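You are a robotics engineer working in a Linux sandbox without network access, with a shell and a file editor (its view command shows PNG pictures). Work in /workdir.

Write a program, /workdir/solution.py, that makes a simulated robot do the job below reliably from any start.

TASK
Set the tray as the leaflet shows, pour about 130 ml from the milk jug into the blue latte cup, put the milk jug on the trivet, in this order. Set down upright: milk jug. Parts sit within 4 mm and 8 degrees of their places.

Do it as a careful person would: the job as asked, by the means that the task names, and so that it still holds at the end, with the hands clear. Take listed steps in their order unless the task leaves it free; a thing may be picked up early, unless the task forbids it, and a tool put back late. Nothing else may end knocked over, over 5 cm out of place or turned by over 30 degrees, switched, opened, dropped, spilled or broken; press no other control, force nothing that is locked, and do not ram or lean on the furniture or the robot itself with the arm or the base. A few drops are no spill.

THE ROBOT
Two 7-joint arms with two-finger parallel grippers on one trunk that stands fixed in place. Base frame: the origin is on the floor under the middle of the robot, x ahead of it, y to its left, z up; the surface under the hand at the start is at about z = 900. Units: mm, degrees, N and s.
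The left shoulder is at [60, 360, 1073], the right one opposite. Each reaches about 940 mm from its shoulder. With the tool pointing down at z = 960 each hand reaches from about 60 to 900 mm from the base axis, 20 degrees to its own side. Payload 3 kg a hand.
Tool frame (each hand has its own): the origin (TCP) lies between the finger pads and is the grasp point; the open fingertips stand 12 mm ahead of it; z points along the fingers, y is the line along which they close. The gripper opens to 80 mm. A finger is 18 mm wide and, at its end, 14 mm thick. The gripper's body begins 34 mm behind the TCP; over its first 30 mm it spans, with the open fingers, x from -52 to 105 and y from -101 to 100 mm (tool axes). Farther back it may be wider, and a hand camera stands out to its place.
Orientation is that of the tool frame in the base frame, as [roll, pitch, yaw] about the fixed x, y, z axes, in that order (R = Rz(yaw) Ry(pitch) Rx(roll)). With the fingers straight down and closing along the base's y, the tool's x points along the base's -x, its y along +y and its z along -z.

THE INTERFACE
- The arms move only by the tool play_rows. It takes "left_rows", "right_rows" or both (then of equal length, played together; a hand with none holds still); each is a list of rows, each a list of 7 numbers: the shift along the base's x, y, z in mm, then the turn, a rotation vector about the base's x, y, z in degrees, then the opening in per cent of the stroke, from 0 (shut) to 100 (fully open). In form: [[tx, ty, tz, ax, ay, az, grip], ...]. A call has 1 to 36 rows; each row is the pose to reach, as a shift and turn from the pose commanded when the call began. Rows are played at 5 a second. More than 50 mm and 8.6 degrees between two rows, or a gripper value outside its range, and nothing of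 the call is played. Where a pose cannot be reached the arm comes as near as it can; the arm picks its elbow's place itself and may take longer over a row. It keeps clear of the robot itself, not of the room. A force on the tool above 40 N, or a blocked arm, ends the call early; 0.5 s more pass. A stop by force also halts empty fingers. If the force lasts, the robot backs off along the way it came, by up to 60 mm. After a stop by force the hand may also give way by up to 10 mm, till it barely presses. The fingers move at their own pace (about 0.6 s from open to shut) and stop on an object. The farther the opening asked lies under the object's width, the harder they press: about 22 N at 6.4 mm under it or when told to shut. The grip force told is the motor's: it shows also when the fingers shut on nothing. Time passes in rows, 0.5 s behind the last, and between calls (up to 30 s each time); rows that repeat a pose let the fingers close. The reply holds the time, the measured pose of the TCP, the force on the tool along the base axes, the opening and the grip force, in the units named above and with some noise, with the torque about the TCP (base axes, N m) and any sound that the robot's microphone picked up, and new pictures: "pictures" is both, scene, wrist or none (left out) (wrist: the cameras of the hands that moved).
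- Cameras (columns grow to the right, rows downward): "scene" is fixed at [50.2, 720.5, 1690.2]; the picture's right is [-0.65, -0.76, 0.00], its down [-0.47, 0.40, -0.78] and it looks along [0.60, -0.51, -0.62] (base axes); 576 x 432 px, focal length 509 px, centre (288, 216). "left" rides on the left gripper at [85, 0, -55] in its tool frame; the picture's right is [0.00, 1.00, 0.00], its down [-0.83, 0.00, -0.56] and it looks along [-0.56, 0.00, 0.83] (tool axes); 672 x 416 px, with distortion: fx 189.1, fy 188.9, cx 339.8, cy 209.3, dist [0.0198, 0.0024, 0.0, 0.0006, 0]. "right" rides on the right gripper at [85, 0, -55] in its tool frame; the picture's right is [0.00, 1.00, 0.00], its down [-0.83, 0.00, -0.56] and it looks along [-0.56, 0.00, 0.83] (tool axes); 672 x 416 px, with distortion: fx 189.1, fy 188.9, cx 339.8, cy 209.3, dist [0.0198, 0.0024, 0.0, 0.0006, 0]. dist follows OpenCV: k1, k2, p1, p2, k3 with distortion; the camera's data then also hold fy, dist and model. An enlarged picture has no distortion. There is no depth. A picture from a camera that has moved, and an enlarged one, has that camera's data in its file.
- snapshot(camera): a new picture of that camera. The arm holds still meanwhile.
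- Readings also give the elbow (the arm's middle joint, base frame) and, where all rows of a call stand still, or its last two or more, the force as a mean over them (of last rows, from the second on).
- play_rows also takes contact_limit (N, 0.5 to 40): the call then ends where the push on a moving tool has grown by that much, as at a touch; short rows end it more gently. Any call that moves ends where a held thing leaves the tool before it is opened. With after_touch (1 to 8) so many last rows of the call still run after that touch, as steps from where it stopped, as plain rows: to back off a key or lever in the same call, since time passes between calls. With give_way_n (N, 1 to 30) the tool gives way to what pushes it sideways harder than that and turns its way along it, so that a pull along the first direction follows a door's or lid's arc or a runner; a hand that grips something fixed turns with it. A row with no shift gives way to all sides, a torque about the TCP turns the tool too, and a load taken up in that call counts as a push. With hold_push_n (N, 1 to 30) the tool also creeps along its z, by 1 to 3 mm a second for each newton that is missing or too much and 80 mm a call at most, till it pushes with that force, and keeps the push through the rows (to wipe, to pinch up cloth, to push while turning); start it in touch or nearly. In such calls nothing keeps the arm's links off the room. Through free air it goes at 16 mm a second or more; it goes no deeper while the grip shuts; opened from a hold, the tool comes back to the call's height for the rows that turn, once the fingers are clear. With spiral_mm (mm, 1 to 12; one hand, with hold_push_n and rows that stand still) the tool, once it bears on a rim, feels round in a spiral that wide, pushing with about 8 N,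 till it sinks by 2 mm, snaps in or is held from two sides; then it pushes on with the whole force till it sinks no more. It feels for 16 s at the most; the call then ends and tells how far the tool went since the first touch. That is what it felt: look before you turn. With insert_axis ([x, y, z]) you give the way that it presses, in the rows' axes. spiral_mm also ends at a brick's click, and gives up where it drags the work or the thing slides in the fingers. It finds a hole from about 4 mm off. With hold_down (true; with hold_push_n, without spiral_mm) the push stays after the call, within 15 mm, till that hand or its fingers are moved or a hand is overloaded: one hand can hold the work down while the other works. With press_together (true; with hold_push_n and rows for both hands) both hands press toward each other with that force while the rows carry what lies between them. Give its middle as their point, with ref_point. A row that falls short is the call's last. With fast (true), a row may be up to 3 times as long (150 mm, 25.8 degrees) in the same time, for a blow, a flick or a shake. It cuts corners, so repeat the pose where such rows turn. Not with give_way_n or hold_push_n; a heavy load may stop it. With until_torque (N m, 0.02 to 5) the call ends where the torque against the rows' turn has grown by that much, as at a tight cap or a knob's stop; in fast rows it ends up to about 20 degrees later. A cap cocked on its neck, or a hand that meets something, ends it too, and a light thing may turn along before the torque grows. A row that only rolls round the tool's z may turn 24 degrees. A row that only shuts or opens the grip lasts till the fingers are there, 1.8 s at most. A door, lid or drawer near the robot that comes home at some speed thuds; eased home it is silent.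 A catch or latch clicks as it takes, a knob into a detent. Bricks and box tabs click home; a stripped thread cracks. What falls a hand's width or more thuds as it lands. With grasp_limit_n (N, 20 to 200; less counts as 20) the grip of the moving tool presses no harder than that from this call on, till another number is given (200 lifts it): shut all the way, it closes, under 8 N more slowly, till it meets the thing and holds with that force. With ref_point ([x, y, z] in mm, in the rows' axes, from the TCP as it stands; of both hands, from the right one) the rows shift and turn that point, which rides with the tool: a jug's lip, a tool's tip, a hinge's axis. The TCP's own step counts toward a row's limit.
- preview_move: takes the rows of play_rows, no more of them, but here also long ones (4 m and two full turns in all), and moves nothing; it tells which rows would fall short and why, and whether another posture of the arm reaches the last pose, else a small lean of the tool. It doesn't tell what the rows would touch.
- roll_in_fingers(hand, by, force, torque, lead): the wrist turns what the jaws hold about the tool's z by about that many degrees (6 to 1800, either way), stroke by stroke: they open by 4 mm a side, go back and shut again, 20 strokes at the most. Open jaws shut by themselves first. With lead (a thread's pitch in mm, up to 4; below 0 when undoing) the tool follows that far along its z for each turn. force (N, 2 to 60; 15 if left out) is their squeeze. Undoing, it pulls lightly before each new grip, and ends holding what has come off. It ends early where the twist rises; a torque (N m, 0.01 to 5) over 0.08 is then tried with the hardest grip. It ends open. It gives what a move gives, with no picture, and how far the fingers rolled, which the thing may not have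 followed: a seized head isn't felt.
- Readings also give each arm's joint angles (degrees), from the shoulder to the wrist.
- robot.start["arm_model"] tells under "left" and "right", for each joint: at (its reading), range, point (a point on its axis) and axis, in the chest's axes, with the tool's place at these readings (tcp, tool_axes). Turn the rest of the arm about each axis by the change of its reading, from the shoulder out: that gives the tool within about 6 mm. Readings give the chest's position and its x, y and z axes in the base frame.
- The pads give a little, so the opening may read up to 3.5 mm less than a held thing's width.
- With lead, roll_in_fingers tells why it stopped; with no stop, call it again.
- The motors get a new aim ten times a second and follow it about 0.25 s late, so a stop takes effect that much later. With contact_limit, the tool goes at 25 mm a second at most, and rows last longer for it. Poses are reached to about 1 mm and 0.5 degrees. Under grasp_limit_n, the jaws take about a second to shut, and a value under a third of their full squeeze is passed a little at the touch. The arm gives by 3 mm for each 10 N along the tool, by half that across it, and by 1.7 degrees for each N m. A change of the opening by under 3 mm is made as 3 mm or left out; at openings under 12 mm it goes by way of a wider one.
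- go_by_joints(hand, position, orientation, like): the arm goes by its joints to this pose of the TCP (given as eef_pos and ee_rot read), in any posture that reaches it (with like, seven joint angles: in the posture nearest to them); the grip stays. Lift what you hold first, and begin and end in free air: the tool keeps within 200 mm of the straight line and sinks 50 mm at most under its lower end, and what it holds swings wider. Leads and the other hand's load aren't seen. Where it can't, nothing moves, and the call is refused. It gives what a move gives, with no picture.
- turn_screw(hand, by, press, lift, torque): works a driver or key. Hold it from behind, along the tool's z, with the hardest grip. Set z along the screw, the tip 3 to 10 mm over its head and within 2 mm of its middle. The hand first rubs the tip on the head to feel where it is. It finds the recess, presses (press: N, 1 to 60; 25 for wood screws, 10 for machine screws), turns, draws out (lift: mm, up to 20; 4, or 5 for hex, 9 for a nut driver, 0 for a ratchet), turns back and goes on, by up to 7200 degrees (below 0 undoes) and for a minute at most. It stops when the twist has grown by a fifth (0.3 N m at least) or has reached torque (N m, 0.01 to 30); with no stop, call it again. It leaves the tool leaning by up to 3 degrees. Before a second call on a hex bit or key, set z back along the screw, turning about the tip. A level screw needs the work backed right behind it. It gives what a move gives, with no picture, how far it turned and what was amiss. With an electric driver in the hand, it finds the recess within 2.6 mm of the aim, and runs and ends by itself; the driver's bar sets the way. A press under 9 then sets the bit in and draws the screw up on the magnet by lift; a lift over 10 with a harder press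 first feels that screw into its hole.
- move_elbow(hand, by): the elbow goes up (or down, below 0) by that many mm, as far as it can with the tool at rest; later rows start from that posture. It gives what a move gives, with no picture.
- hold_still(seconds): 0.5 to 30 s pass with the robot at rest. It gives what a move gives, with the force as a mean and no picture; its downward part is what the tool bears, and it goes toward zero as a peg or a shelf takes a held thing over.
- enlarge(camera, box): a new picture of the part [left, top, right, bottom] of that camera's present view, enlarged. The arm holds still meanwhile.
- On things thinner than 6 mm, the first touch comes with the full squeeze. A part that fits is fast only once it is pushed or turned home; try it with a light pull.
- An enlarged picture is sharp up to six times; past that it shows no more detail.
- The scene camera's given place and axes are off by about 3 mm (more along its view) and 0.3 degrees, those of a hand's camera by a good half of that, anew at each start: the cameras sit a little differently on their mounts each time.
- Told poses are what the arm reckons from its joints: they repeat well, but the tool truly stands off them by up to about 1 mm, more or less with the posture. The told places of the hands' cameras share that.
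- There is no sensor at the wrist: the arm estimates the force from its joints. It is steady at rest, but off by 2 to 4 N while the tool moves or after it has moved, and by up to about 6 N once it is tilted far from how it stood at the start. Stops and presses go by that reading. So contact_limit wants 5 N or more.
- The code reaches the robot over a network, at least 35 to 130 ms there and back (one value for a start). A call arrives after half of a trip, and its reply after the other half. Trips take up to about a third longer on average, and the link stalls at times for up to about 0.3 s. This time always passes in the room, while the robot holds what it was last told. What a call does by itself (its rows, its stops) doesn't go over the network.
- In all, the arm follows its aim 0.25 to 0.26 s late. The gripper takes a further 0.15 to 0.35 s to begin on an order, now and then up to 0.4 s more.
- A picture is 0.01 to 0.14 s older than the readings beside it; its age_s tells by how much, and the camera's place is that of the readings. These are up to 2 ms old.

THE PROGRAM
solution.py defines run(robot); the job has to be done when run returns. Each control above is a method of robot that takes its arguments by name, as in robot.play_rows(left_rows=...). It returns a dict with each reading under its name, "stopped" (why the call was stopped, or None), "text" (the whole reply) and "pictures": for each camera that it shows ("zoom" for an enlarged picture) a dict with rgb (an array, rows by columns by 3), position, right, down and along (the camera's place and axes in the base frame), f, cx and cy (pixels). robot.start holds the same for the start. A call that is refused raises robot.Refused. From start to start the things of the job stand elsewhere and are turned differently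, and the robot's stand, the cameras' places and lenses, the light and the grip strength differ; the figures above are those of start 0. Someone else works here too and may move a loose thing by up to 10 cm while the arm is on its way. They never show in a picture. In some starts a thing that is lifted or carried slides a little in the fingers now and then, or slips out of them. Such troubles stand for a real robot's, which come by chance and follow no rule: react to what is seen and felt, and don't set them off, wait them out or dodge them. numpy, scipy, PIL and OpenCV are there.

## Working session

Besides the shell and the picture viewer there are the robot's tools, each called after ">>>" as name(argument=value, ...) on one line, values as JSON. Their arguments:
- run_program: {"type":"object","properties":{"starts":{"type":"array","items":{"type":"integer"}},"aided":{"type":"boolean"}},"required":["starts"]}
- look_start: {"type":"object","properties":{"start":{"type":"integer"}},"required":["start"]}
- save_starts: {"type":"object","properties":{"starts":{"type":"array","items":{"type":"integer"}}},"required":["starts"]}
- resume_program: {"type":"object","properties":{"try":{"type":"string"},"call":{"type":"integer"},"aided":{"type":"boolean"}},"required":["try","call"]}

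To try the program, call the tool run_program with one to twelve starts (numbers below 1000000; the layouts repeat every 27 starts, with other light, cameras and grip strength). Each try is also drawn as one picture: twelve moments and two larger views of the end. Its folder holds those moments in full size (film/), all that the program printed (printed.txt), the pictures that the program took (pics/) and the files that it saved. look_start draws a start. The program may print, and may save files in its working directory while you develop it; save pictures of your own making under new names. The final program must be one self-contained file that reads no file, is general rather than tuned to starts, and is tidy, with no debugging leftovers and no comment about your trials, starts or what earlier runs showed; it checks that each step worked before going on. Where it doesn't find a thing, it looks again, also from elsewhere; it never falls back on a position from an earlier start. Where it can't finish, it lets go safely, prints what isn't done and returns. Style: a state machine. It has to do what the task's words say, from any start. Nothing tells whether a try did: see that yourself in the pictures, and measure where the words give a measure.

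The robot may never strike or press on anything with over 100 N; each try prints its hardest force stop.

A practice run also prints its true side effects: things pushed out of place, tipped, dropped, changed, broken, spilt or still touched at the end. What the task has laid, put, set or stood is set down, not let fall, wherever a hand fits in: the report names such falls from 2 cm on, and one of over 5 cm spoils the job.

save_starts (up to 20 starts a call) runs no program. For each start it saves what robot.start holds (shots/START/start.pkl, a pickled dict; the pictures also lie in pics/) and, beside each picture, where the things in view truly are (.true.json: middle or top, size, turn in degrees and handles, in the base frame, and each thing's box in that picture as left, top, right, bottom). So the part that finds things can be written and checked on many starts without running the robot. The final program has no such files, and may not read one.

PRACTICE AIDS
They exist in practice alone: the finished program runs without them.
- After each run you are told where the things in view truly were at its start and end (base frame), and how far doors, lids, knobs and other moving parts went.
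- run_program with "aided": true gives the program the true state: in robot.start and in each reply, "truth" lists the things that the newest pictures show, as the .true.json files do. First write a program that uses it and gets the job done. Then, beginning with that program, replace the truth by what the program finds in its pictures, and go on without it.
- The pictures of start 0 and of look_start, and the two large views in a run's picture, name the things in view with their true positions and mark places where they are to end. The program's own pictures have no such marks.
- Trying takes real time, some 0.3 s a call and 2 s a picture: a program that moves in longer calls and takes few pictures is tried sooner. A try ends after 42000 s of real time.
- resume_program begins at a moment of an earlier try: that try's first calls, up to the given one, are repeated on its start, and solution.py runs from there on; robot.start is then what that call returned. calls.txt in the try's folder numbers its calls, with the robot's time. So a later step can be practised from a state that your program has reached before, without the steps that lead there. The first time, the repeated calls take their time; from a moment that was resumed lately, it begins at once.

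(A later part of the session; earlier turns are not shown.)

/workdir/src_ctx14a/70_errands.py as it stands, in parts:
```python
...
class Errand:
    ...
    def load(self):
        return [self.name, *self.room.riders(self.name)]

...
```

>>> run_program(starts=[1022,1023,1024,1025,1026,1036,1038,1040,1043,1047])

```text
start 1022: the program ran to its end; ended at 765 s after 536 calls; force stops 0; side effects: none; picture: runs/041_start1022/film.png
truly, at the start (base frame, mm): serving board middle [605.0, 210.0, 908.0], turned -90.0 degrees; latte saucer middle [681.0, -101.0, 920.0], turned -67.0 degrees; blue latte cup middle [776.0, 284.0, 932.0], turned 110.0 degrees; biscuit dish middle [720.0, -227.0, 921.0], turned -79.0 degrees; sugar dish middle [655.0, -242.0, 919.0], turned 96.0 degrees; almond biscuit middle [716.0, -300.0, 920.0], turned 156.0 degrees; sugar lump middle [755.0, -272.0, 918.0], turned -65.0 degrees; latte spoon middle [550.0, -159.0, 923.0], turned -79.0 degrees; milk jug middle [765.0, 136.0, 955.0], turned -118.0 degrees; trivet middle [889.0, -49.0, 904.0], turned 122.0 degrees; crockery board middle [638.0, -183.0, 909.0], turned -79.0 degrees; dose dial middle [893.0, 281.0, 1176.0], turned to 60.0 degrees (shut 0.0, open 60.0); program button middle [899.0, 236.0, 1180.0], slid to -0.0 (shut 0.0, open 2.0); grind button middle [896.0, 324.0, 1168.0], slid to -0.0 (shut 0.0, open 2.0); power button middle [902.0, 324.0, 1192.0], slid to -0.0 (shut 0.0, open 2.0); one-cup button middle [899.0, 205.0, 1180.0], slid to -0.0 (shut 0.0, open 2.0)
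truly, at the end (base frame, mm): serving board middle [605.0, 210.0, 908.0], turned -90.0 degrees; latte saucer middle [604.0, 288.0, 921.0], turned -22.0 degrees; blue latte cup middle [604.0, 305.0, 951.0], turned 90.0 degrees; biscuit dish middle [639.0, 163.0, 922.0], turned -68.0 degrees; sugar dish middle [639.0, 87.0, 920.0], turned 131.0 degrees; almond biscuit middle [639.0, 163.0, 929.0], turned 149.0 degrees; sugar lump middle [638.0, 88.0, 927.0], turned -90.0 degrees; latte spoon middle [552.0, 131.0, 915.0], turned -94.0 degrees; milk jug middle [889.0, -9.0, 963.0], turned 150.0 degrees; trivet middle [898.0, -15.0, 904.0], turned 120.0 degrees; crockery board middle [638.0, -183.0, 909.0], turned -79.0 degrees; dose dial middle [893.0, 281.0, 1176.0], turned to 60.0 degrees (shut 0.0, open 60.0); program button middle [899.0, 236.0, 1180.0], slid to -0.0 (shut 0.0, open 2.0); grind button middle [896.0, 324.0, 1168.0], slid to -0.0 (shut 0.0, open 2.0); power button middle [902.0, 324.0, 1192.0], slid to -0.0 (shut 0.0, open 2.0); one-cup button middle [899.0, 205.0, 1180.0], slid to -0.0 (shut 0.0, open 2.0)
truly, parts that move: dose dial turns from 0 (shut) to 60 (open) degrees: 60 at the start, 60 to 60 on the way, 60 at the end; program button slides from 0 (shut) to 2 (open) mm: -0 at the start, -0 to -0 on the way, -0 at the end; grind button slides from 0 (shut) to 2 (open) mm: -0 at the start, -0 to -0 on the way, -0 at the end; power button slides from 0 (shut) to 2 (open) mm: -0 at the start, -0 to -0 on the way, -0 at the end; one-cup button slides from 0 (shut) to 2 (open) mm: -0 at the start, -0 to -0 on the way, -0 at the end; two-cup button slides from 0 (shut) to 2 (open) mm: -0 at the start, -0 to -0 on the way, -0 at the end; steam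 wand turns from 0 (shut) to 45 (open) degrees: -0 at the start, -0 to -0 on the way, -0 at the end; steam dial turns from 0 (shut) to 60 (open) degrees: 0 at the start, 0 to 0 on the way, 0 at the end
latte saucer: the right arm was stopped: stopped in row 6 (right hand): the held thing left the tool; the commanded pose is now the measured one
latte saucer: the left arm was stopped: stopped in row 6 (left hand): the held thing left the tool; the commanded pose is now the measured one
latte saucer: the saucer has shifted in the fingers
Done, with 132 ml of milk.

start 1023: the program ran to its end; ended at 611 s after 422 calls; force stops 0; side effects: none; picture: runs/041_start1023/film.png
truly, at the start (base frame, mm): serving board middle [497.0, 107.0, 908.0], turned -90.0 degrees; latte saucer middle [608.0, -166.0, 920.0], turned -105.0 degrees; blue latte cup middle [672.0, 183.0, 932.0], turned 104.0 degrees; biscuit dish middle [493.0, -397.0, 921.0], turned 89.0 degrees; sugar dish middle [518.0, -301.0, 919.0], turned -90.0 degrees; almond biscuit middle [645.0, -377.0, 920.0], turned 124.0 degrees; sugar lump middle [427.0, -312.0, 918.0], turned -17.0 degrees; latte spoon middle [448.0, -205.0, 923.0], turned -90.0 degrees; milk jug middle [665.0, 36.0, 955.0], turned -118.0 degrees; trivet middle [752.0, -122.0, 904.0], turned -95.0 degrees; dose dial middle [793.0, 181.0, 1176.0], turned to 60.0 degrees (shut 0.0, open 60.0); program button middle [799.0, 136.0, 1180.0], slid to -0.0 (shut 0.0, open 2.0); power button middle [802.0, 224.0, 1192.0], slid to -0.0 (shut 0.0, open 2.0); grind button middle [796.0, 224.0, 1168.0], slid to -0.0 (shut 0.0, open 2.0); one-cup button middle [799.0, 105.0, 1180.0], slid to -0.0 (shut 0.0, open 2.0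); two-cup button middle [799.0, 74.0, 1180.0], slid to -0.0 (shut 0.0, open 2.0)
truly, at the end (base frame, mm): serving board middle [497.0, 107.0, 908.0], turned -90.0 degrees; latte saucer middle [496.0, 186.0, 921.0], turned -98.0 degrees; blue latte cup middle [496.0, 203.0, 951.0], turned 91.0 degrees; biscuit dish middle [531.0, 60.0, 922.0], turned 175.0 degrees; sugar dish middle [531.0, -15.0, 920.0], turned -51.0 degrees; almond biscuit middle [530.0, 60.0, 929.0], turned -167.0 degrees; sugar lump middle [531.0, -14.0, 927.0], turned 1.0 degrees; latte spoon middle [445.0, 29.0, 915.0], turned -90.0 degrees; milk jug middle [744.0, -118.0, 963.0], turned 150.0 degrees; trivet middle [752.0, -122.0, 904.0], turned -95.0 degrees; dose dial middle [793.0, 181.0, 1176.0], turned to 60.0 degrees (shut 0.0, open 60.0); program button middle [799.0, 136.0, 1180.0], slid to -0.0 (shut 0.0, open 2.0); power button middle [802.0, 224.0, 1192.0], slid to -0.0 (shut 0.0, open 2.0); grind button middle [796.0, 224.0, 1168.0], slid to -0.0 (shut 0.0, open 2.0); one-cup button middle [799.0, 105.0, 1180.0], slid to -0.0 (shut 0.0, open 2.0); two-cup button middle [799.0, 74.0, 1180.0], slid to -0.0 (shut 0.0, open 2.0)
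truly, parts that move: dose dial turns from 0 (shut) to 60 (open) degrees: 60 at the start, 60 to 60 on the way, 60 at the end; program button slides from 0 (shut) to 2 (open) mm: -0 at the start, -0 to -0 on the way, -0 at the end; power button slides from 0 (shut) to 2 (open) mm: -0 at the start, -0 to -0 on the way, -0 at the end; grind button slides from 0 (shut) to 2 (open) mm: -0 at the start, -0 to -0 on the way, -0 at the end; one-cup button slides from 0 (shut) to 2 (open) mm: -0 at the start, -0 to -0 on the way, -0 at the end; two-cup button slides from 0 (shut) to 2 (open) mm: -0 at the start, -0 to -0 on the way, -0 at the end; steam wand turns from 0 (shut) to 45 (open) degrees: -0 at the start, -0 to -0 on the way, -0 at the end; steam dial turns from 0 (shut) to 60 (open) degrees: 0 at the start, 0 to 0 on the way, 0 at the end
sugar lump: the sugar lump doesn't sit right
Done, with 138 ml of milk.

start 1024: the program ran to its end; ended at 613 s after 402 calls; force stops 0; side effects: none; picture: runs/041_start1024/film.png
truly, at the start (base frame, mm): serving board middle [555.0, 210.0, 908.0], turned -90.0 degrees; latte saucer middle [635.0, -86.0, 920.0], turned 157.0 degrees; blue latte cup middle [726.0, 284.0, 932.0], turned 110.0 degrees; biscuit dish middle [704.0, -228.0, 919.0], turned -83.0 degrees; sugar dish middle [515.0, -214.0, 919.0], turned 166.0 degrees; almond biscuit middle [660.0, -304.0, 920.0], turned 162.0 degrees; sugar lump middle [507.0, -322.0, 908.0], turned 180.0 degrees; latte spoon middle [499.0, -109.0, 923.0], turned -92.0 degrees; milk jug middle [715.0, 137.0, 955.0], turned -118.0 degrees; trivet middle [851.0, -70.0, 904.0], turned 112.0 degrees; dose dial middle [843.0, 281.0, 1176.0], turned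 to 60.0 degrees (shut 0.0, open 60.0); power button middle [852.0, 324.0, 1192.0], slid to -0.0 (shut 0.0, open 2.0); grind button middle [846.0, 324.0, 1168.0], slid to -0.0 (shut 0.0, open 2.0); program button middle [849.0, 236.0, 1180.0], slid to -0.0 (shut 0.0, open 2.0); one-cup button middle [849.0, 205.0, 1180.0], slid to -0.0 (shut 0.0, open 2.0); two-cup button middle [849.0, 174.0, 1180.0], slid to -0.0 (shut 0.0, open 2.0)
truly, at the end (base frame, mm): serving board middle [555.0, 210.0, 908.0], turned -90.0 degrees; latte saucer middle [555.0, 287.0, 921.0], turned 173.0 degrees; blue latte cup middle [555.0, 304.0, 951.0], turned 92.0 degrees; biscuit dish middle [589.0, 163.0, 922.0], turned -66.0 degrees; sugar dish middle [589.0, 88.0, 920.0], turned -153.0 degrees; almond biscuit middle [590.0, 162.0, 929.0], turned -151.0 degrees; sugar lump middle [588.0, 89.0, 927.0], turned -180.0 degrees; latte spoon middle [502.0, 132.0, 915.0], turned -89.0 degrees; milk jug middle [846.0, -19.0, 963.0], turned 150.0 degrees; trivet middle [856.0, -25.0, 904.0], turned 111.0 degrees; dose dial middle [843.0, 281.0, 1176.0], turned to 60.0 degrees (shut 0.0, open 60.0); power button middle [852.0, 324.0, 1192.0], slid to -0.0 (shut 0.0, open 2.0); grind button middle [846.0, 324.0, 1168.0], slid to -0.0 (shut 0.0, open 2.0); program button middle [849.0, 236.0, 1180.0], slid to -0.0 (shut 0.0, open 2.0); one-cup button middle [849.0, 205.0, 1180.0], slid to -0.0 (shut 0.0, open 2.0); two-cup button middle [849.0, 174.0, 1180.0], slid to -0.0 (shut 0.0, open 2.0)
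truly, parts that move: dose dial turns from 0 (shut) to 60 (open) degrees: 60 at the start, 60 to 60 on the way, 60 at the end; power button slides from 0 (shut) to 2 (open) mm: -0 at the start, -0 to -0 on the way, -0 at the end; grind button slides from 0 (shut) to 2 (open) mm: -0 at the start, -0 to -0 on the way, -0 at the end; program button slides from 0 (shut) to 2 (open) mm: -0 at the start, -0 to -0 on the way, -0 at the end; one-cup button slides from 0 (shut) to 2 (open) mm: -0 at the start, -0 to -0 on the way, -0 at the end; two-cup button slides from 0 (shut) to 2 (open) mm: -0 at the start, -0 to -0 on the way, -0 at the end; steam wand turns from 0 (shut) to 45 (open) degrees: -0 at the start, -0 to -0 on the way, -0 at the end; steam dial turns from 0 (shut) to 60 (open) degrees: 0 at the start, 0 to 0 on the way, 0 at the end
Done, with 136 ml of milk.

start 1025: the program ran to its end; ended at 628 s after 424 calls; force stops 0; side effects: none; picture: runs/041_start1025/film.png
truly, at the start (base frame, mm): serving board middle [591.0, 231.0, 908.0], turned -91.0 degrees; latte saucer middle [675.0, -81.0, 920.0], turned -90.0 degrees; blue latte cup middle [776.0, 284.0, 932.0], turned 110.0 degrees; biscuit dish middle [618.0, -284.0, 921.0], turned 96.0 degrees; sugar dish middle [510.0, -265.0, 916.0], turned 73.0 degrees; almond biscuit middle [712.0, -305.0, 920.0], turned 101.0 degrees; sugar lump middle [496.0, -62.0, 908.0], turned 64.0 degrees; latte spoon middle [555.0, -112.0, 923.0], turned -90.0 degrees; milk jug middle [768.0, 128.0, 955.0], turned -114.0 degrees; trivet middle [881.0, -46.0, 904.0], turned 42.0 degrees; crockery board middle [637.0, -153.0, 909.0], turned -90.0 degrees; dose dial middle [893.0,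 281.0, 1176.0], turned to 60.0 degrees (shut 0.0, open 60.0); power button middle [902.0, 324.0, 1192.0], slid to -0.0 (shut 0.0, open 2.0); grind button middle [896.0, 324.0, 1168.0], slid to -0.0 (shut 0.0, open 2.0)
truly, at the end (base frame, mm): serving board middle [591.0, 231.0, 908.0], turned -91.0 degrees; latte saucer middle [592.0, 310.0, 921.0], turned -87.0 degrees; blue latte cup middle [593.0, 327.0, 951.0], turned 89.0 degrees; biscuit dish middle [625.0, 182.0, 922.0], turned 104.0 degrees; sugar dish middle [623.0, 108.0, 920.0], turned 105.0 degrees; almond biscuit middle [626.0, 181.0, 929.0], turned 125.0 degrees; sugar lump middle [623.0, 109.0, 927.0], turned 89.0 degrees; latte spoon middle [537.0, 152.0, 915.0], turned -89.0 degrees; milk jug middle [879.0, 5.0, 963.0], turned 149.0 degrees; trivet middle [888.0, -1.0, 904.0], turned 45.0 degrees; crockery board middle [637.0, -153.0, 909.0], turned -90.0 degrees; dose dial middle [893.0, 281.0, 1176.0], turned to 60.0 degrees (shut 0.0, open 60.0); power button middle [902.0, 324.0, 1192.0], slid to -0.0 (shut 0.0, open 2.0); grind button middle [896.0, 324.0, 1168.0], slid to -0.0 (shut 0.0, open 2.0)
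truly, parts that move: dose dial turns from 0 (shut) to 60 (open) degrees: 60 at the start, 60 to 60 on the way, 60 at the end; power button slides from 0 (shut) to 2 (open) mm: -0 at the start, -0 to -0 on the way, -0 at the end; grind button slides from 0 (shut) to 2 (open) mm: -0 at the start, -0 to -0 on the way, -0 at the end; program button slides from 0 (shut) to 2 (open) mm: -0 at the start, -0 to -0 on the way, -0 at the end; one-cup button slides from 0 (shut) to 2 (open) mm: -0 at the start, -0 to -0 on the way, -0 at the end; two-cup button slides from 0 (shut) to 2 (open) mm: -0 at the start, -0 to -0 on the way, -0 at the end; steam wand turns from 0 (shut) to 45 (open) degrees: -0 at the start, -0 to -0 on the way, -0 at the end; top coffee cabinet drawer slides from 0 (shut) to 475 (open) mm: 0 at the start, 0 to 0 on the way, 0 at the end
sugar dish: the right arm was stopped: stopped in row 3 (right hand): the held thing left the tool; the commanded pose is now the measured one
Done, with 134 ml of milk.

start 1026: the program ran to its end; ended at 579 s after 381 calls; force stops 0; side effects: none; picture: runs/041_start1026/film.png
truly, at the start (base frame, mm): serving board middle [594.0, 74.0, 908.0], turned -93.0 degrees; latte saucer middle [707.0, -218.0, 920.0], turned 81.0 degrees; blue latte cup middle [776.0, 134.0, 932.0], turned 110.0 degrees; biscuit dish middle [632.0, -361.0, 921.0], turned 99.0 degrees; sugar dish middle [577.0, -161.0, 919.0], turned -8.0 degrees; almond biscuit middle [615.0, -464.0, 916.0], turned -100.0 degrees; sugar lump middle [725.0, -440.0, 918.0], turned -141.0 degrees; latte spoon middle [553.0, -261.0, 923.0], turned -90.0 degrees; milk jug middle [765.0, -13.0, 955.0], turned -118.0 degrees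; trivet middle [898.0, -185.0, 904.0], turned -176.0 degrees; grind button middle [896.0, 174.0, 1168.0], slid to -0.0 (shut 0.0, open 2.0); power button middle [902.0, 174.0, 1192.0], slid to -0.0 (shut 0.0, open 2.0); dose dial middle [893.0, 131.0, 1176.0], turned to 60.0 degrees (shut 0.0, open 60.0); program button middle [899.0, 86.0, 1180.0], slid to -0.0 (shut 0.0, open 2.0); one-cup button middle [899.0, 55.0, 1180.0], slid to -0.0 (shut 0.0, open 2.0); service leaflet middle [729.0, 500.0, 1033.0], turned -88.0 degrees
truly, at the end (base frame, mm): serving board middle [594.0, 74.0, 908.0], turned -93.0 degrees; latte saucer middle [597.0, 153.0, 921.0], turned 78.0 degrees; blue latte cup middle [599.0, 169.0, 951.0], turned 87.0 degrees; biscuit dish middle [626.0, 24.0, 922.0], turned 115.0 degrees; sugar dish middle [621.0, -50.0, 920.0], turned 18.0 degrees; almond biscuit middle [625.0, 25.0, 929.0], turned -46.0 degrees; sugar lump middle [621.0, -50.0, 927.0], turned -94.0 degrees; latte spoon middle [536.0, -3.0, 915.0], turned -94.0 degrees; milk jug middle [891.0, -179.0, 963.0], turned 147.0 degrees; trivet middle [898.0, -185.0, 904.0], turned -176.0 degrees; grind button middle [896.0, 174.0, 1168.0], slid to -0.0 (shut 0.0, open 2.0); power button middle [902.0, 174.0, 1192.0], slid to -0.0 (shut 0.0, open 2.0); dose dial middle [893.0, 131.0, 1176.0], turned to 60.0 degrees (shut 0.0, open 60.0); program button middle [899.0, 86.0, 1180.0], slid to -0.0 (shut 0.0, open 2.0); one-cup button middle [899.0, 55.0, 1180.0], slid to -0.0 (shut 0.0, open 2.0); service leaflet middle [729.0, 500.0, 1033.0], turned -88.0 degrees
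truly, parts that move: grind button slides from 0 (shut) to 2 (open) mm: -0 at the start, -0 to -0 on the way, -0 at the end; power button slides from 0 (shut) to 2 (open) mm: -0 at the start, -0 to -0 on the way, -0 at the end; dose dial turns from 0 (shut) to 60 (open) degrees: 60 at the start, 60 to 60 on the way, 60 at the end; program button slides from 0 (shut) to 2 (open) mm: -0 at the start, -0 to -0 on the way, -0 at the end; one-cup button slides from 0 (shut) to 2 (open) mm: -0 at the start, -0 to -0 on the way, -0 at the end; two-cup button slides from 0 (shut) to 2 (open) mm: -0 at the start, -0 to -0 on the way, -0 at the end; steam wand turns from 0 (shut) to 45 (open) degrees: -0 at the start, -0 to -0 on the way, -0 at the end; steam dial turns from 0 (shut) to 60 (open) degrees: 0 at the start, 0 to 0 on the way, 0 at the end
latte saucer: the saucer has shifted in the fingers
Done, with 132 ml of milk.

start 1036: the program ran to its end; ended at 1190 s after 707 calls; force stops 0; side effects: none; picture: runs/041_start1036/film.png
truly, at the start (base frame, mm): serving board middle [594.0, 177.0, 908.0], turned -89.0 degrees; latte saucer middle [649.0, -128.0, 920.0], turned -91.0 degrees; blue latte cup middle [776.0, 234.0, 932.0], turned 110.0 degrees; biscuit dish middle [738.0, -270.0, 918.0], turned -131.0 degrees; sugar dish middle [537.0, -361.0, 916.0], turned 170.0 degrees; almond biscuit middle [639.0, -250.0, 920.0], turned 165.0 degrees; sugar lump middle [545.0, -249.0, 918.0], turned 81.0 degrees; latte spoon middle [528.0, -157.0, 923.0], turned -91.0 degrees; milk jug middle [765.0, 87.0, 955.0], turned -118.0 degrees; trivet middle [855.0, -115.0, 904.0], turned 169.0 degrees; grind button middle [896.0, 274.0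, 1168.0], slid to -0.0 (shut 0.0, open 2.0); power button middle [902.0, 274.0, 1192.0], slid to -0.0 (shut 0.0, open 2.0); two-cup button middle [899.0, 124.0, 1180.0], slid to -0.0 (shut 0.0, open 2.0); portafilter middle [885.0, 186.0, 1104.0], turned -104.0 degrees; crockery board middle [610.0, -199.0, 909.0], turned -91.0 degrees; steam wand middle [907.0, 104.0, 1097.0], turned to -0.0 degrees (shut 0.0, open 45.0)
truly, at the end (base frame, mm): serving board middle [594.0, 177.0, 908.0], turned -89.0 degrees; latte saucer middle [593.0, 256.0, 921.0], turned -81.0 degrees; blue latte cup middle [593.0, 273.0, 951.0], turned 91.0 degrees; biscuit dish middle [629.0, 129.0, 922.0], turned -84.0 degrees; sugar dish middle [630.0, 56.0, 920.0], turned -138.0 degrees; almond biscuit middle [629.0, 130.0, 929.0], turned -177.0 degrees; sugar lump middle [629.0, 56.0, 927.0], turned -180.0 degrees; latte spoon middle [543.0, 95.0, 915.0], turned -89.0 degrees; milk jug middle [906.0, 6.0, 963.0], turned 135.0 degrees; trivet middle [911.0, -8.0, 904.0], turned 171.0 degrees; dose dial middle [893.0, 231.0, 1176.0], turned to 60.0 degrees (shut 0.0, open 60.0); grind button middle [896.0, 274.0, 1168.0], slid to -0.0 (shut 0.0, open 2.0); power button middle [902.0, 274.0, 1192.0], slid to -0.0 (shut 0.0, open 2.0); program button middle [899.0, 186.0, 1180.0], slid to -0.0 (shut 0.0, open 2.0); one-cup button middle [899.0, 155.0, 1180.0], slid to -0.0 (shut 0.0, open 2.0); two-cup button middle [899.0, 124.0, 1180.0], slid to -0.0 (shut 0.0, open 2.0)
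truly, parts that move: grind button slides from 0 (shut) to 2 (open) mm: -0 at the start, -0 to -0 on the way, -0 at the end; power button slides from 0 (shut) to 2 (open) mm: -0 at the start, -0 to -0 on the way, -0 at the end; two-cup button slides from 0 (shut) to 2 (open) mm: -0 at the start, -0 to -0 on the way, -0 at the end; steam wand turns from 0 (shut) to 45 (open) degrees: -0 at the start, -0 to -0 on the way, -0 at the end; grind size dial turns from 0 (shut) to 60 (open) degrees: -60 at the start, -60 to -60 on the way, -60 at the end; steam dial turns from 0 (shut) to 60 (open) degrees: 0 at the start, 0 to 0 on the way, 0 at the end; top coffee cabinet drawer slides from 0 (shut) to 475 (open) mm: 0 at the start, 0 to 0 on the way, 0 at the end; second coffee cabinet drawer slides from 0 (shut) to 475 (open) mm: 0 at the start, 0 to 0 on the way, 0 at the end
latte saucer: the saucer sags in the fingers
trivet: the trivet is not where it was
milk jug: the milk jug doesn't sit right
milk jug: the milk jug is not where it was
milk jug: the milk jug is not where it was
milk jug: there is no way to take the milk jug
milk jug: there is no way to take the milk jug
milk jug: there is no way to take the milk jug
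milk jug: there is no way to take the milk jug
milk jug: there is no way to take the milk jug
milk jug: can't find the milk jug
milk jug: can't find the milk jug
milk jug: can't find the milk jug
Not done: the milk jug is not in its place

start 1038: the program ran to its end; ended at 626 s after 419 calls; force stops 0; side effects: none; picture: runs/041_start1038/film.png
truly, at the start (base frame, mm): serving board middle [587.0, 218.0, 908.0], turned -92.0 degrees; latte saucer middle [668.0, -73.0, 920.0], turned -90.0 degrees; blue latte cup middle [776.0, 312.0, 932.0], turned 108.0 degrees; biscuit dish middle [722.0, -225.0, 921.0], turned 103.0 degrees; sugar dish middle [546.0, -231.0, 919.0], turned 12.0 degrees; almond biscuit middle [727.0, -296.0, 920.0], turned 114.0 degrees; sugar lump middle [511.0, -9.0, 918.0], turned 28.0 degrees; latte spoon middle [548.0, -105.0, 923.0], turned -90.0 degrees; milk jug middle [765.0, 137.0, 955.0], turned -118.0 degrees; trivet middle [846.0, -62.0, 904.0], turned -64.0 degrees; crockery board middle [630.0, -145.0, 909.0], turned -90.0 degrees; dose dial middle [893.0, 281.0, 1176.0], turned to 60.0 degrees (shut 0.0, open 60.0); program button middle [899.0, 236.0, 1180.0], slid to -0.0 (shut 0.0, open 2.0); power button middle [902.0, 324.0, 1192.0], slid to -0.0 (shut 0.0, open 2.0); grind button middle [896.0, 324.0, 1168.0], slid to -0.0 (shut 0.0, open 2.0); one-cup button middle [899.0, 205.0, 1180.0], slid to -0.0 (shut 0.0, open 2.0)
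truly, at the end (base frame, mm): serving board middle [588.0, 218.0, 908.0], turned -92.0 degrees; latte saucer middle [591.0, 296.0, 921.0], turned -22.0 degrees; blue latte cup middle [590.0, 314.0, 951.0], turned 92.0 degrees; biscuit dish middle [621.0, 170.0, 922.0], turned 174.0 degrees; sugar dish middle [619.0, 96.0, 920.0], turned 1.0 degrees; almond biscuit middle [621.0, 170.0, 929.0], turned -175.0 degrees; sugar lump middle [619.0, 95.0, 927.0], turned -2.0 degrees; latte spoon middle [534.0, 139.0, 915.0], turned -94.0 degrees; milk jug middle [818.0, -15.0, 963.0], turned 148.0 degrees; trivet middle [828.0, -22.0, 904.0], turned -64.0 degrees; crockery board middle [630.0, -145.0, 909.0], turned -90.0 degrees; dose dial middle [893.0, 281.0, 1176.0], turned to 60.0 degrees (shut 0.0, open 60.0); program button middle [899.0, 236.0, 1180.0], slid to -0.0 (shut 0.0, open 2.0); power button middle [902.0, 324.0, 1192.0], slid to -0.0 (shut 0.0, open 2.0); grind button middle [896.0, 324.0, 1168.0], slid to -0.0 (shut 0.0, open 2.0); one-cup button middle [899.0, 205.0, 1180.0], slid to -0.0 (shut 0.0, open 2.0)
truly, parts that move: dose dial turns from 0 (shut) to 60 (open) degrees: 60 at the start, 60 to 60 on the way, 60 at the end; program button slides from 0 (shut) to 2 (open) mm: -0 at the start, -0 to -0 on the way, -0 at the end; power button slides from 0 (shut) to 2 (open) mm: -0 at the start, -0 to -0 on the way, -0 at the end; grind button slides from 0 (shut) to 2 (open) mm: -0 at the start, -0 to -0 on the way, -0 at the end; one-cup button slides from 0 (shut) to 2 (open) mm: -0 at the start, -0 to -0 on the way, -0 at the end; two-cup button slides from 0 (shut) to 2 (open) mm: -0 at the start, -0 to -0 on the way, -0 at the end; steam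 wand turns from 0 (shut) to 45 (open) degrees: -0 at the start, -0 to -0 on the way, -0 at the end; top coffee cabinet drawer slides from 0 (shut) to 475 (open) mm: 0 at the start, 0 to 0 on the way, 0 at the end
latte saucer: the saucer has shifted in the fingers
Done, with 133 ml of milk.

start 1040: the program ran to its end; ended at 655 s after 423 calls; force stops 0; side effects: none; picture: runs/041_start1040/film.png
truly, at the start (base frame, mm): serving board middle [594.0, 280.0, 908.0], turned -88.0 degrees; latte saucer middle [673.0, -11.0, 920.0], turned -90.0 degrees; blue latte cup middle [776.0, 334.0, 932.0], turned 110.0 degrees; biscuit dish middle [735.0, -132.0, 921.0], turned 93.0 degrees; sugar dish middle [628.0, -245.0, 916.0], turned 53.0 degrees; almond biscuit middle [754.0, -234.0, 920.0], turned -132.0 degrees; sugar lump middle [575.0, -175.0, 918.0], turned -32.0 degrees; latte spoon middle [553.0, -43.0, 923.0], turned -90.0 degrees; milk jug middle [765.0, 186.0, 955.0], turned -118.0 degrees; trivet middle [888.0, 3.0, 904.0], turned 131.0 degrees; crockery board middle [635.0, -83.0, 909.0], turned -90.0 degrees; dose dial middle [893.0, 331.0, 1176.0], turned to 60.0 degrees (shut 0.0, open 60.0); power button middle [902.0, 374.0, 1192.0], slid to -0.0 (shut 0.0, open 2.0); grind button middle [896.0, 374.0, 1168.0], slid to -0.0 (shut 0.0, open 2.0); program button middle [899.0, 286.0, 1180.0], slid to -0.0 (shut 0.0, open 2.0)
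truly, at the end (base frame, mm): serving board middle [594.0, 281.0, 908.0], turned -88.0 degrees; latte saucer middle [591.0, 359.0, 921.0], turned -39.0 degrees; blue latte cup middle [591.0, 377.0, 951.0], turned 93.0 degrees; biscuit dish middle [629.0, 233.0, 922.0], turned 169.0 degrees; sugar dish middle [632.0, 161.0, 920.0], turned -168.0 degrees; almond biscuit middle [629.0, 232.0, 929.0], turned -39.0 degrees; sugar lump middle [630.0, 161.0, 927.0], turned 2.0 degrees; latte spoon middle [543.0, 200.0, 915.0], turned -87.0 degrees; milk jug middle [885.0, 49.0, 963.0], turned 153.0 degrees; trivet middle [896.0, 43.0, 904.0], turned 131.0 degrees; crockery board middle [635.0, -83.0, 909.0], turned -90.0 degrees; dose dial middle [893.0, 331.0, 1176.0], turned to 60.0 degrees (shut 0.0, open 60.0); power button middle [902.0, 374.0, 1192.0], slid to -0.0 (shut 0.0, open 2.0); grind button middle [896.0, 374.0, 1168.0], slid to -0.0 (shut 0.0, open 2.0); program button middle [899.0, 286.0, 1180.0], slid to -0.0 (shut 0.0, open 2.0)
truly, parts that move: dose dial turns from 0 (shut) to 60 (open) degrees: 60 at the start, 60 to 60 on the way, 60 at the end; power button slides from 0 (shut) to 2 (open) mm: -0 at the start, -0 to -0 on the way, -0 at the end; grind button slides from 0 (shut) to 2 (open) mm: -0 at the start, -0 to -0 on the way, -0 at the end; program button slides from 0 (shut) to 2 (open) mm: -0 at the start, -0 to -0 on the way, -0 at the end; one-cup button slides from 0 (shut) to 2 (open) mm: -0 at the start, -0 to -0 on the way, -0 at the end; two-cup button slides from 0 (shut) to 2 (open) mm: -0 at the start, -0 to -0 on the way, -0 at the end; steam wand turns from 0 (shut) to 45 (open) degrees: -0 at the start, -0 to -0 on the way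, -0 at the end; top coffee cabinet drawer slides from 0 (shut) to 475 (open) mm: 0 at the start, 0 to 0 on the way, 0 at the end
milk jug: only 123 ml are in the cup
Done, with 127 ml of milk.

start 1043: the program ran to its end; ended at 571 s after 394 calls; force stops 0; side effects: none; picture: runs/041_start1043/film.png
truly, at the start (base frame, mm): serving board middle [601.0, 210.0, 908.0], turned -90.0 degrees; latte saucer middle [687.0, -75.0, 920.0], turned -88.0 degrees; blue latte cup middle [776.0, 284.0, 932.0], turned 110.0 degrees; biscuit dish middle [761.0, -269.0, 921.0], turned 167.0 degrees; sugar dish middle [659.0, -220.0, 919.0], turned -136.0 degrees; almond biscuit middle [519.0, -78.0, 915.0], turned -86.0 degrees; sugar lump middle [511.0, -158.0, 908.0], turned -153.0 degrees; latte spoon middle [568.0, -110.0, 923.0], turned -88.0 degrees; milk jug middle [765.0, 137.0, 955.0], turned -118.0 degrees; trivet middle [888.0, -24.0, 904.0], turned 179.0 degrees; dose dial middle [893.0, 281.0, 1176.0], turned to 60.0 degrees (shut 0.0, open 60.0); grind button middle [896.0, 324.0, 1168.0], slid to -0.0 (shut 0.0, open 2.0); power button middle [902.0, 324.0, 1192.0], slid to -0.0 (shut 0.0, open 2.0); program button middle [899.0, 236.0, 1180.0], slid to -0.0 (shut 0.0, open 2.0); one-cup button middle [899.0, 205.0, 1180.0], slid to -0.0 (shut 0.0, open 2.0); two-cup button middle [899.0, 174.0, 1180.0], slid to -0.0 (shut 0.0, open 2.0)
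truly, at the end (base frame, mm): serving board middle [601.0, 210.0, 908.0], turned -90.0 degrees; latte saucer middle [601.0, 289.0, 921.0], turned -106.0 degrees; blue latte cup middle [601.0, 306.0, 951.0], turned 91.0 degrees; biscuit dish middle [635.0, 163.0, 922.0], turned -176.0 degrees; sugar dish middle [634.0, 88.0, 920.0], turned -126.0 degrees; almond biscuit middle [635.0, 163.0, 929.0], turned 80.0 degrees; sugar lump middle [633.0, 89.0, 927.0], turned 84.0 degrees; latte spoon middle [548.0, 130.0, 915.0], turned -90.0 degrees; milk jug middle [878.0, -18.0, 963.0], turned 150.0 degrees; trivet middle [888.0, -24.0, 904.0], turned 179.0 degrees; dose dial middle [893.0, 281.0, 1176.0], turned to 60.0 degrees (shut 0.0, open 60.0); grind button middle [896.0, 324.0, 1168.0], slid to -0.0 (shut 0.0, open 2.0); power button middle [902.0, 324.0, 1192.0], slid to -0.0 (shut 0.0, open 2.0); program button middle [899.0, 236.0, 1180.0], slid to -0.0 (shut 0.0, open 2.0); one-cup button middle [899.0, 205.0, 1180.0], slid to -0.0 (shut 0.0, open 2.0); two-cup button middle [899.0, 174.0, 1180.0], slid to -0.0 (shut 0.0, open 2.0)
truly, parts that move: dose dial turns from 0 (shut) to 60 (open) degrees: 60 at the start, 60 to 60 on the way, 60 at the end; grind button slides from 0 (shut) to 2 (open) mm: -0 at the start, -0 to -0 on the way, -0 at the end; power button slides from 0 (shut) to 2 (open) mm: -0 at the start, -0 to -0 on the way, -0 at the end; program button slides from 0 (shut) to 2 (open) mm: -0 at the start, -0 to -0 on the way, -0 at the end; one-cup button slides from 0 (shut) to 2 (open) mm: -0 at the start, -0 to -0 on the way, -0 at the end; two-cup button slides from 0 (shut) to 2 (open) mm: -0 at the start, -0 to -0 on the way, -0 at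 the end; steam wand turns from 0 (shut) to 45 (open) degrees: -0 at the start, -0 to -0 on the way, -0 at the end; steam dial turns from 0 (shut) to 60 (open) degrees: 0 at the start, 0 to 0 on the way, 0 at the end
Done, with 135 ml of milk.

start 1047: the program ran to its end; ended at 703 s after 495 calls; force stops 0; side effects: none; picture: runs/041_start1047/film.png
truly, at the start (base frame, mm): serving board middle [536.0, 215.0, 908.0], turned -90.0 degrees; latte saucer middle [606.0, -72.0, 920.0], turned -84.0 degrees; blue latte cup middle [724.0, 286.0, 932.0], turned 103.0 degrees; biscuit dish middle [684.0, -224.0, 921.0], turned 21.0 degrees; sugar dish middle [509.0, -318.0, 916.0], turned 160.0 degrees; almond biscuit middle [629.0, -306.0, 916.0], turned 22.0 degrees; sugar lump middle [491.0, -31.0, 918.0], turned 69.0 degrees; latte spoon middle [490.0, -116.0, 923.0], turned -84.0 degrees; milk jug middle [715.0, 136.0, 955.0], turned -118.0 degrees; trivet middle [833.0, -70.0, 904.0], turned -54.0 degrees; power button middle [852.0, 324.0, 1192.0], slid to -0.0 (shut 0.0, open 2.0); grind button middle [846.0, 324.0, 1168.0], slid to -0.0 (shut 0.0, open 2.0); dose dial middle [843.0, 281.0, 1176.0], turned to 60.0 degrees (shut 0.0, open 60.0); program button middle [849.0, 236.0, 1180.0], slid to -0.0 (shut 0.0, open 2.0); one-cup button middle [849.0, 205.0, 1180.0], slid to -0.0 (shut 0.0, open 2.0); two-cup button middle [849.0, 174.0, 1180.0], slid to -0.0 (shut 0.0, open 2.0)
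truly, at the end (base frame, mm): serving board middle [536.0, 215.0, 908.0], turned -90.0 degrees; latte saucer middle [536.0, 292.0, 921.0], turned -32.0 degrees; blue latte cup middle [536.0, 311.0, 951.0], turned 91.0 degrees; biscuit dish middle [570.0, 168.0, 922.0], turned 94.0 degrees; sugar dish middle [569.0, 93.0, 920.0], turned 173.0 degrees; almond biscuit middle [570.0, 167.0, 929.0], turned 61.0 degrees; sugar lump middle [569.0, 92.0, 927.0], turned 90.0 degrees; latte spoon middle [484.0, 134.0, 915.0], turned -87.0 degrees; milk jug middle [834.0, -23.0, 963.0], turned 150.0 degrees; trivet middle [844.0, -28.0, 904.0], turned -53.0 degrees; power button middle [852.0, 324.0, 1192.0], slid to -0.0 (shut 0.0, open 2.0); grind button middle [846.0, 324.0, 1168.0], slid to -0.0 (shut 0.0, open 2.0); dose dial middle [843.0, 281.0, 1176.0], turned to 60.0 degrees (shut 0.0, open 60.0); program button middle [849.0, 236.0, 1180.0], slid to -0.0 (shut 0.0, open 2.0); one-cup button middle [849.0, 205.0, 1180.0], slid to -0.0 (shut 0.0, open 2.0); two-cup button middle [849.0, 174.0, 1180.0], slid to -0.0 (shut 0.0, open 2.0)
truly, parts that move: power button slides from 0 (shut) to 2 (open) mm: -0 at the start, -0 to -0 on the way, -0 at the end; grind button slides from 0 (shut) to 2 (open) mm: -0 at the start, -0 to -0 on the way, -0 at the end; dose dial turns from 0 (shut) to 60 (open) degrees: 60 at the start, 60 to 60 on the way, 60 at the end; program button slides from 0 (shut) to 2 (open) mm: -0 at the start, -0 to -0 on the way, -0 at the end; one-cup button slides from 0 (shut) to 2 (open) mm: -0 at the start, -0 to -0 on the way, -0 at the end; two-cup button slides from 0 (shut) to 2 (open) mm: -0 at the start, -0 to -0 on the way, -0 at the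 end; steam wand turns from 0 (shut) to 45 (open) degrees: -0 at the start, -0 to -0 on the way, -0 at the end; steam dial turns from 0 (shut) to 60 (open) degrees: 0 at the start, 0 to 0 on the way, 0 at the end
sugar dish: the right arm was stopped: stopped in row 6 (right hand): the held thing left the tool; the commanded pose is now the measured one
sugar lump: the sugar lump doesn't sit right
latte spoon: the latte spoon is not where it was
milk jug: only 119 ml are in the cup
Done, with 127 ml of milk.
```

```bash
cd /workdir && cat > tmp/e41.py <<'E'
END={
1022:[(605,210,-90),(604,288),(604,305,90),(639,163),(639,87),(639,163),(638,88,-90),(552,131,-94),(889,-9,150),(898,-15),(889,-49)],
1023:[(497,107,-90),(496,186),(496,203,91),(531,60),(531,-15),(530,60),(531,-14,1),(445,29,-90),(744,-118,150),(752,-122),(752,-122)],
1024:[(555,210,-90),(555,287),(555,304,92),(589,163),(589,88),(590,162),(588,89,-180),(502,132,-89),(846,-19,150),(856,-25),(851,-70)],
1025:[(591,231,-91),(592,310),(593,327,89),(625,182),(623,108),(626,181),(623,109,89),(537,152,-89),(879,5,149),(888,-1),(881,-46)],
1026:[(594,74,-93),(597,153),(599,169,87),(626,24),(621,-50),(625,25),(621,-50,-94),(536,-3,-94),(891,-179,147),(898,-185),(898,-185)],
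1036:[(594,177,-89),(593,256),(593,273,91),(629,129),(630,56),(629,130),(629,56,-180),(543,95,-89),(906,6,135),(911,-8),(855,-115)],
1038:[(588,218,-92),(591,296),(590,314,92),(621,170),(619,96),(621,170),(619,95,-2),(534,139,-94),(818,-15,148),(828,-22),(846,-62)],
1040:[(594,281,-88),(591,359),(591,377,93),(629,233),(632,161),(629,232),(630,161,2),(543,200,-87),(885,49,153),(896,43),(888,3)],
1043:[(601,210,-90),(601,289),(601,306,91),(635,163),(634,88),(635,163),(633,89,84),(548,130,-90),(878,-18,150),(888,-24),(888,-24)],
1047:[(536,215,-90),(536,292),(536,311,91),(570,168),(569,93),(570,167),(569,92,90),(484,134,-87),(834,-23,150),(844,-28),(833,-70)],
}
RUN='041'
E
export OMP_NUM_THREADS=1 OPENBLAS_NUM_THREADS=1; timeout 570 python3 dev/vf.py tmp/e41.py
```

```text
1022 saucer 1.0 cup 1.1/0 green 1.0 blue 1.0 biscuit 1.0 lump 1.0/0 (seen 1) spoon 1.4/-4 jug 0.9 trivet moved 35 levels [21.9 22.2 22.5] [47.3 47.4 46.1] ml 135
1023 saucer 1.4 cup 0.9/1 green 1.0 blue 0.0 biscuit 1.4 lump 1.0/1 (seen 2) spoon 2.0/0 jug 2.4 trivet moved 0 levels [21.6 21.6 21.7] [47.4 47.4 46.7] ml 137
1024 saucer 1.0 cup 1.6/2 green 1.0 blue 0.0 biscuit 1.0 lump 1.4/0 (seen 1) spoon 2.2/1 jug 0.4 trivet moved 45 levels [21.7 22.  22. ] [47.9 47.9 46.7] ml 139
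1025 saucer 1.1 cup 0.6/0 green 0.9 blue 0.4 biscuit 2.3 lump 0.6/0 (seen 1) spoon 0.6/2 jug 0.7 trivet moved 46 levels [22.  22.1 21.8] [47.6 47.7 46.5] ml 137
1026 saucer 1.5 cup 0.4/0 green 0.6 blue 0.7 biscuit 0.8 lump 0.7/-1 (seen 1) spoon 1.9/-1 jug 2.5 trivet moved 0 levels [21.6 21.5 21.7] [46.9 46.9 46.1] ml 135
1036 saucer 1.1 cup 0.8/0 green 0.6 blue 0.4 biscuit 0.4 lump 1.2/-1 (seen 1) spoon 1.2/0 jug 6.7 trivet moved 121 levels [21.9 22.  21.9] [42.3 44.3 46.6] ml 118
1038 saucer 0.3 cup 0.6/4 green 1.4 blue 1.7 biscuit 1.4 lump 1.3/0 (seen 2) spoon 1.2/-2 jug 1.1 trivet moved 44 levels [22.  21.9 21.9] [47.3 47.4 46.4] ml 135
1040 saucer 0.3 cup 0.9/1 green 1.4 blue 0.8 biscuit 2.3 lump 2.4/0 (seen 2) spoon 2.0/1 jug 1.3 trivet moved 41 levels [22.  21.7 21.8] [46.5 46.6 45.5] ml 132
1043 saucer 1.0 cup 0.6/1 green 1.0 blue 1.0 biscuit 1.0 lump 2.2/-6 (seen 2) spoon 1.0/0 jug 0.4 trivet moved 0 levels [22.  22.1 22.3] [47.7 47.8 46.6] ml 137
1047 saucer 1.0 cup 0.6/1 green 1.0 blue 1.0 biscuit 0.0 lump 1.4/0 (seen 1) spoon 1.0/3 jug 0.7 trivet moved 43 levels [22.  21.8 21.8] [45.8 46.4 45.5] ml 127
```

View /workdir/runs/041_start1036/film.png

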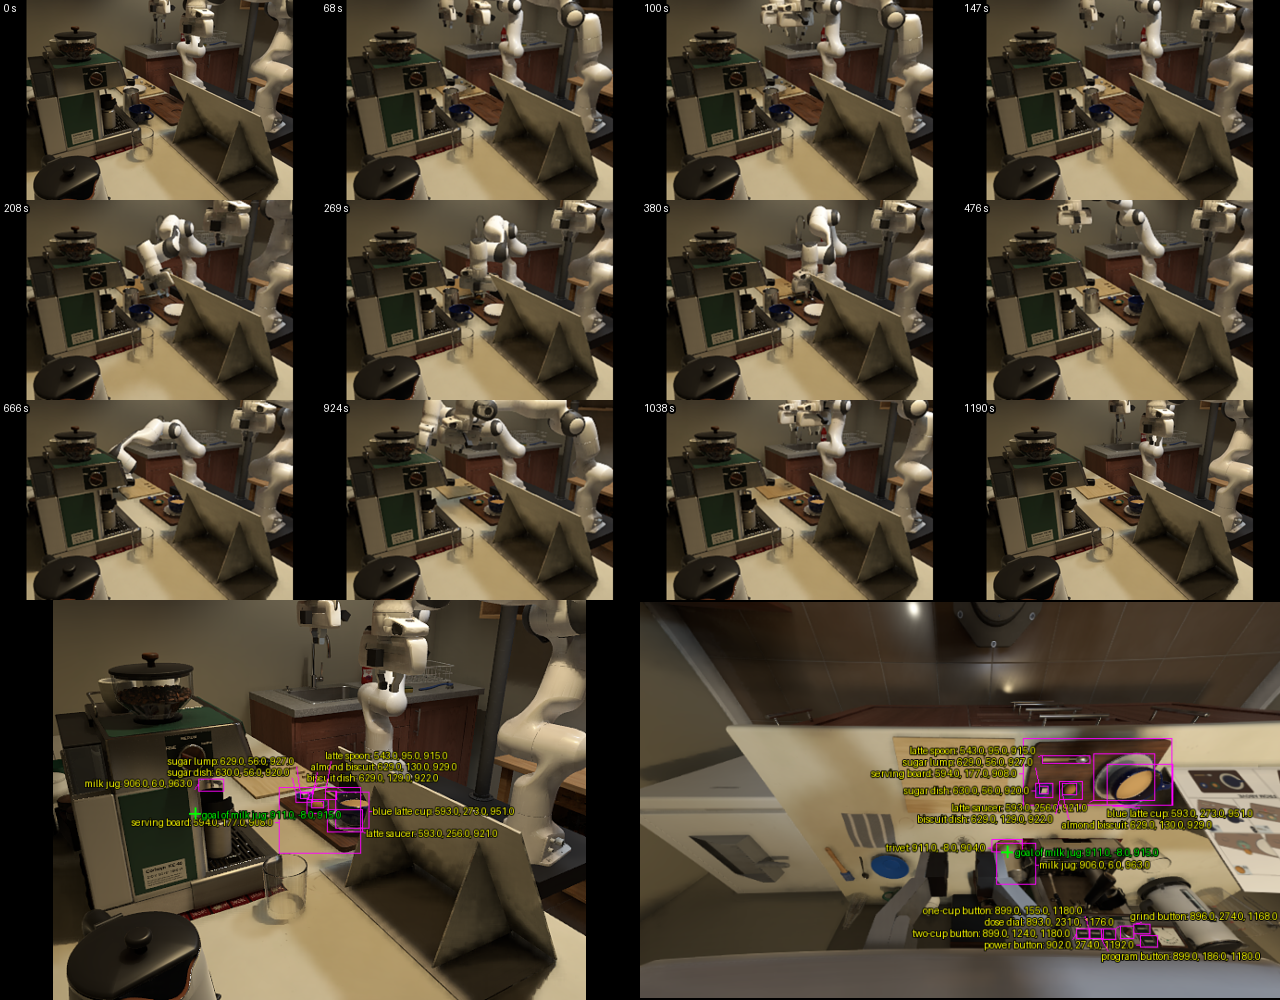

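```bash
cd /workdir && cat dev/ps.py; ls runs/041_start1036/pics/*.png | wc -l; python3 - <<'E'
import json,glob,numpy as np
for f in sorted(glob.glob('/workdir/runs/041_start1036/pics/*_zoom.json')):
    j=json.load(open(f)); n=int(f.split('/')[-1][:3])
    if n<150: continue
    p=np.array(j['position']); R=np.array([j['right'],j['down'],j['along']]).T; d=R@np.array([(336-j['cx'])/j['f'],(208-j['cy'])/j['f'],1]); h=p+d*(930-p[2])/d[2]
    if n<262: print(n,p.round().astype(int).tolist(),h[:2].round().astype(int).tolist(),end=' | ')
E
sed -n 1,3p runs/041_start1036/calls.txt
```

```text
# ps.py RUN first last [step]: sheet of the pictures of a plain run
import sys,glob,cv2,numpy as np
fs=[f for f in sorted(glob.glob(f'/workdir/runs/{sys.argv[1]}/pics/*_zoom.png')) if int(sys.argv[2])<=int(f.split('/')[-1].split('_')[0])<=int(sys.argv[3])][::int(sys.argv[4]) if len(sys.argv)>4 else 1]
T=[]
for f in fs:
    t=cv2.resize((255*(cv2.imread(f)/255)**0.7).astype(np.uint8),(210,130),interpolation=cv2.INTER_AREA); cv2.putText(t,f.split('/')[-1].split('_')[0],(2,12),0,0.45,(0,255,255)); T.append(t)
T+=[0*T[0]]*(-len(T)%6); cv2.imwrite('/workdir/tmp/a.png',np.vstack([np.hstack(T[i:i+6]) for i in range(0,len(T),6)])); print(len(fs))
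395
150 [453, 450, 1330] [573, 166] | 151 [554, 117, 1035] [600, 180] | 152 [453, 450, 1330] [582, 255] | 154 [554, 117, 1035] [579, 230] | 158 [653, -200, 1075] [729, -273] | 161 [680, -282, 1047] [731, -273] | 163 [674, -281, 1016] [726, -272] | 169 [671, -281, 1027] [742, -270] | 172 [570, 56, 1000] [617, 111] | 173 [570, 56, 1000] [643, 145] | 179 [570, 54, 1026] [591, 115] | 180 [570, 54, 1026] [624, 123] | 183 [564, -204, 1040] [635, -252] | 185 [564, -290, 1027] [632, -254] | 188 [565, -291, 997] [629, -255] | 194 [565, -290, 1007] [656, -240] | 197 [573, 70, 1031] [592, 110] | 198 [573, 70, 1031] [626, 125] | 199 [573, 70, 1031] [660, 165] | 205 [574, 71, 1051] [592, 115] | 206 [574, 71, 1051] [629, 129] | 209 [521, -246, 1057] [530, -348] | 211 [543, -361, 1060] [539, -361] | 213 [545, -340, 1036] [538, -357] | 218 [543, -331, 1049] [537, -363] | 221 [565, 109, 1018] [609, 89] | 222 [565, 109, 1018] [643, 45] | 227 [564, 108, 1038] [618, 98] | 228 [565, 108, 1038] [625, 59] | 233 [512, -84, 1067] [543, -235] | 235 [558, -165, 1031] [545, -240] | 238 [557, -165, 1000] [546, -237] | 244 [557, -164, 1011] [540, -263] | 247 [541, 54, 1019] [585, 81] | 248 [541, 54, 1019] [620, 55] | 249 [541, 54, 1019] [668, 55] | 255 [539, 52, 1038] [579, 99] | 256 [539, 52, 1038] [627, 55] | 261 [446, -298, 1106] [526, -177] | 1 1.5 s play_rows
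2 2.8 s play_rows
3 2.9 s enlarge
```

```bash
cd /workdir && python3 - <<'E'
import json,glob,numpy as np
for f in sorted(glob.glob('/workdir/runs/041_start1036/pics/*_zoom.json')):
    j=json.load(open(f)); n=int(f.split('/')[-1][:3])
    if n<300 or n>470: continue
    p=np.array(j['position']); R=np.array([j['right'],j['down'],j['along']]).T; d=R@np.array([(336-j['cx'])/j['f'],(208-j['cy'])/j['f'],1]); h=p+d*(930-p[2])/d[2]
    if h[0]>790: print(n,*p.round().astype(int),'>',*h[:2].round().astype(int),end=' | ')
E
```

```text
316 715 80 1320 > 846 -97 | 317 714 -310 1320 > 848 -133 | 318 715 80 1320 > 845 -95 | 319 714 -310 1320 > 846 -133 | 323 722 -138 1115 > 832 -117 | 325 819 -95 1044 > 849 -109 | 329 715 80 1320 > 840 -59 | 330 715 -311 1319 > 876 -148 | 331 715 81 1320 > 900 -24 | 332 715 -311 1319 > 900 -54 | 335 769 164 1326 > 903 -19 | 336 769 -225 1327 > 906 -44 | 337 769 164 1326 > 901 1 | 338 769 -225 1326 > 903 -33 | 361 712 164 1144 > 809 83 | 374 615 -64 1129 > 811 135 | 376 698 -13 1074 > 808 121 | 379 698 5 1078 > 813 117 | 381 699 5 1078 > 813 117 | 386 701 32 1093 > 806 131 | 436 811 -28 1106 > 913 -19 | 438 773 179 1333 > 904 0 | 439 772 180 1333 > 941 -58 | 446 772 180 1333 > 906 3 | 447 772 180 1333 > 931 -40 | 451 770 185 1328 > 906 2 | 452 771 -205 1327 > 907 -24 | 453 770 185 1328 > 929 -39 | 454 770 -205 1327 > 931 33 | 458 700 -52 1125 > 942 4 | 461 795 -69 1090 > 962 -6 | 463 804 -55 1090 > 966 -12 | 465 805 -56 1090 > 965 -10 | 
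```

```bash
cd /workdir && cat > dev/pl.py <<'E'
# pl.py RUN cols n1 n2 ...: sheet of chosen pictures
import sys,glob,cv2,numpy as np
c=int(sys.argv[2]); w=1260//c; T=[]
for n in sys.argv[3:]:
    f=f'/workdir/runs/{sys.argv[1]}/pics/{int(n):03d}_zoom.png'
    t=cv2.resize((255*(cv2.imread(f)/255)**0.7).astype(np.uint8),(w,w*416//672),interpolation=cv2.INTER_AREA); cv2.putText(t,n,(2,12),0,0.45,(0,255,255)); T.append(t)
T+=[0*T[0]]*(-len(T)%c); cv2.imwrite('/workdir/tmp/a.png',np.vstack([np.hstack(T[i:i+c]) for i in range(0,len(T),c)]))
E
python3 dev/pl.py 041_start1036 4 316 319 325 331 335 338 436 438 439 446 447 451 452 453 454 458
```

```text
(no output)
```

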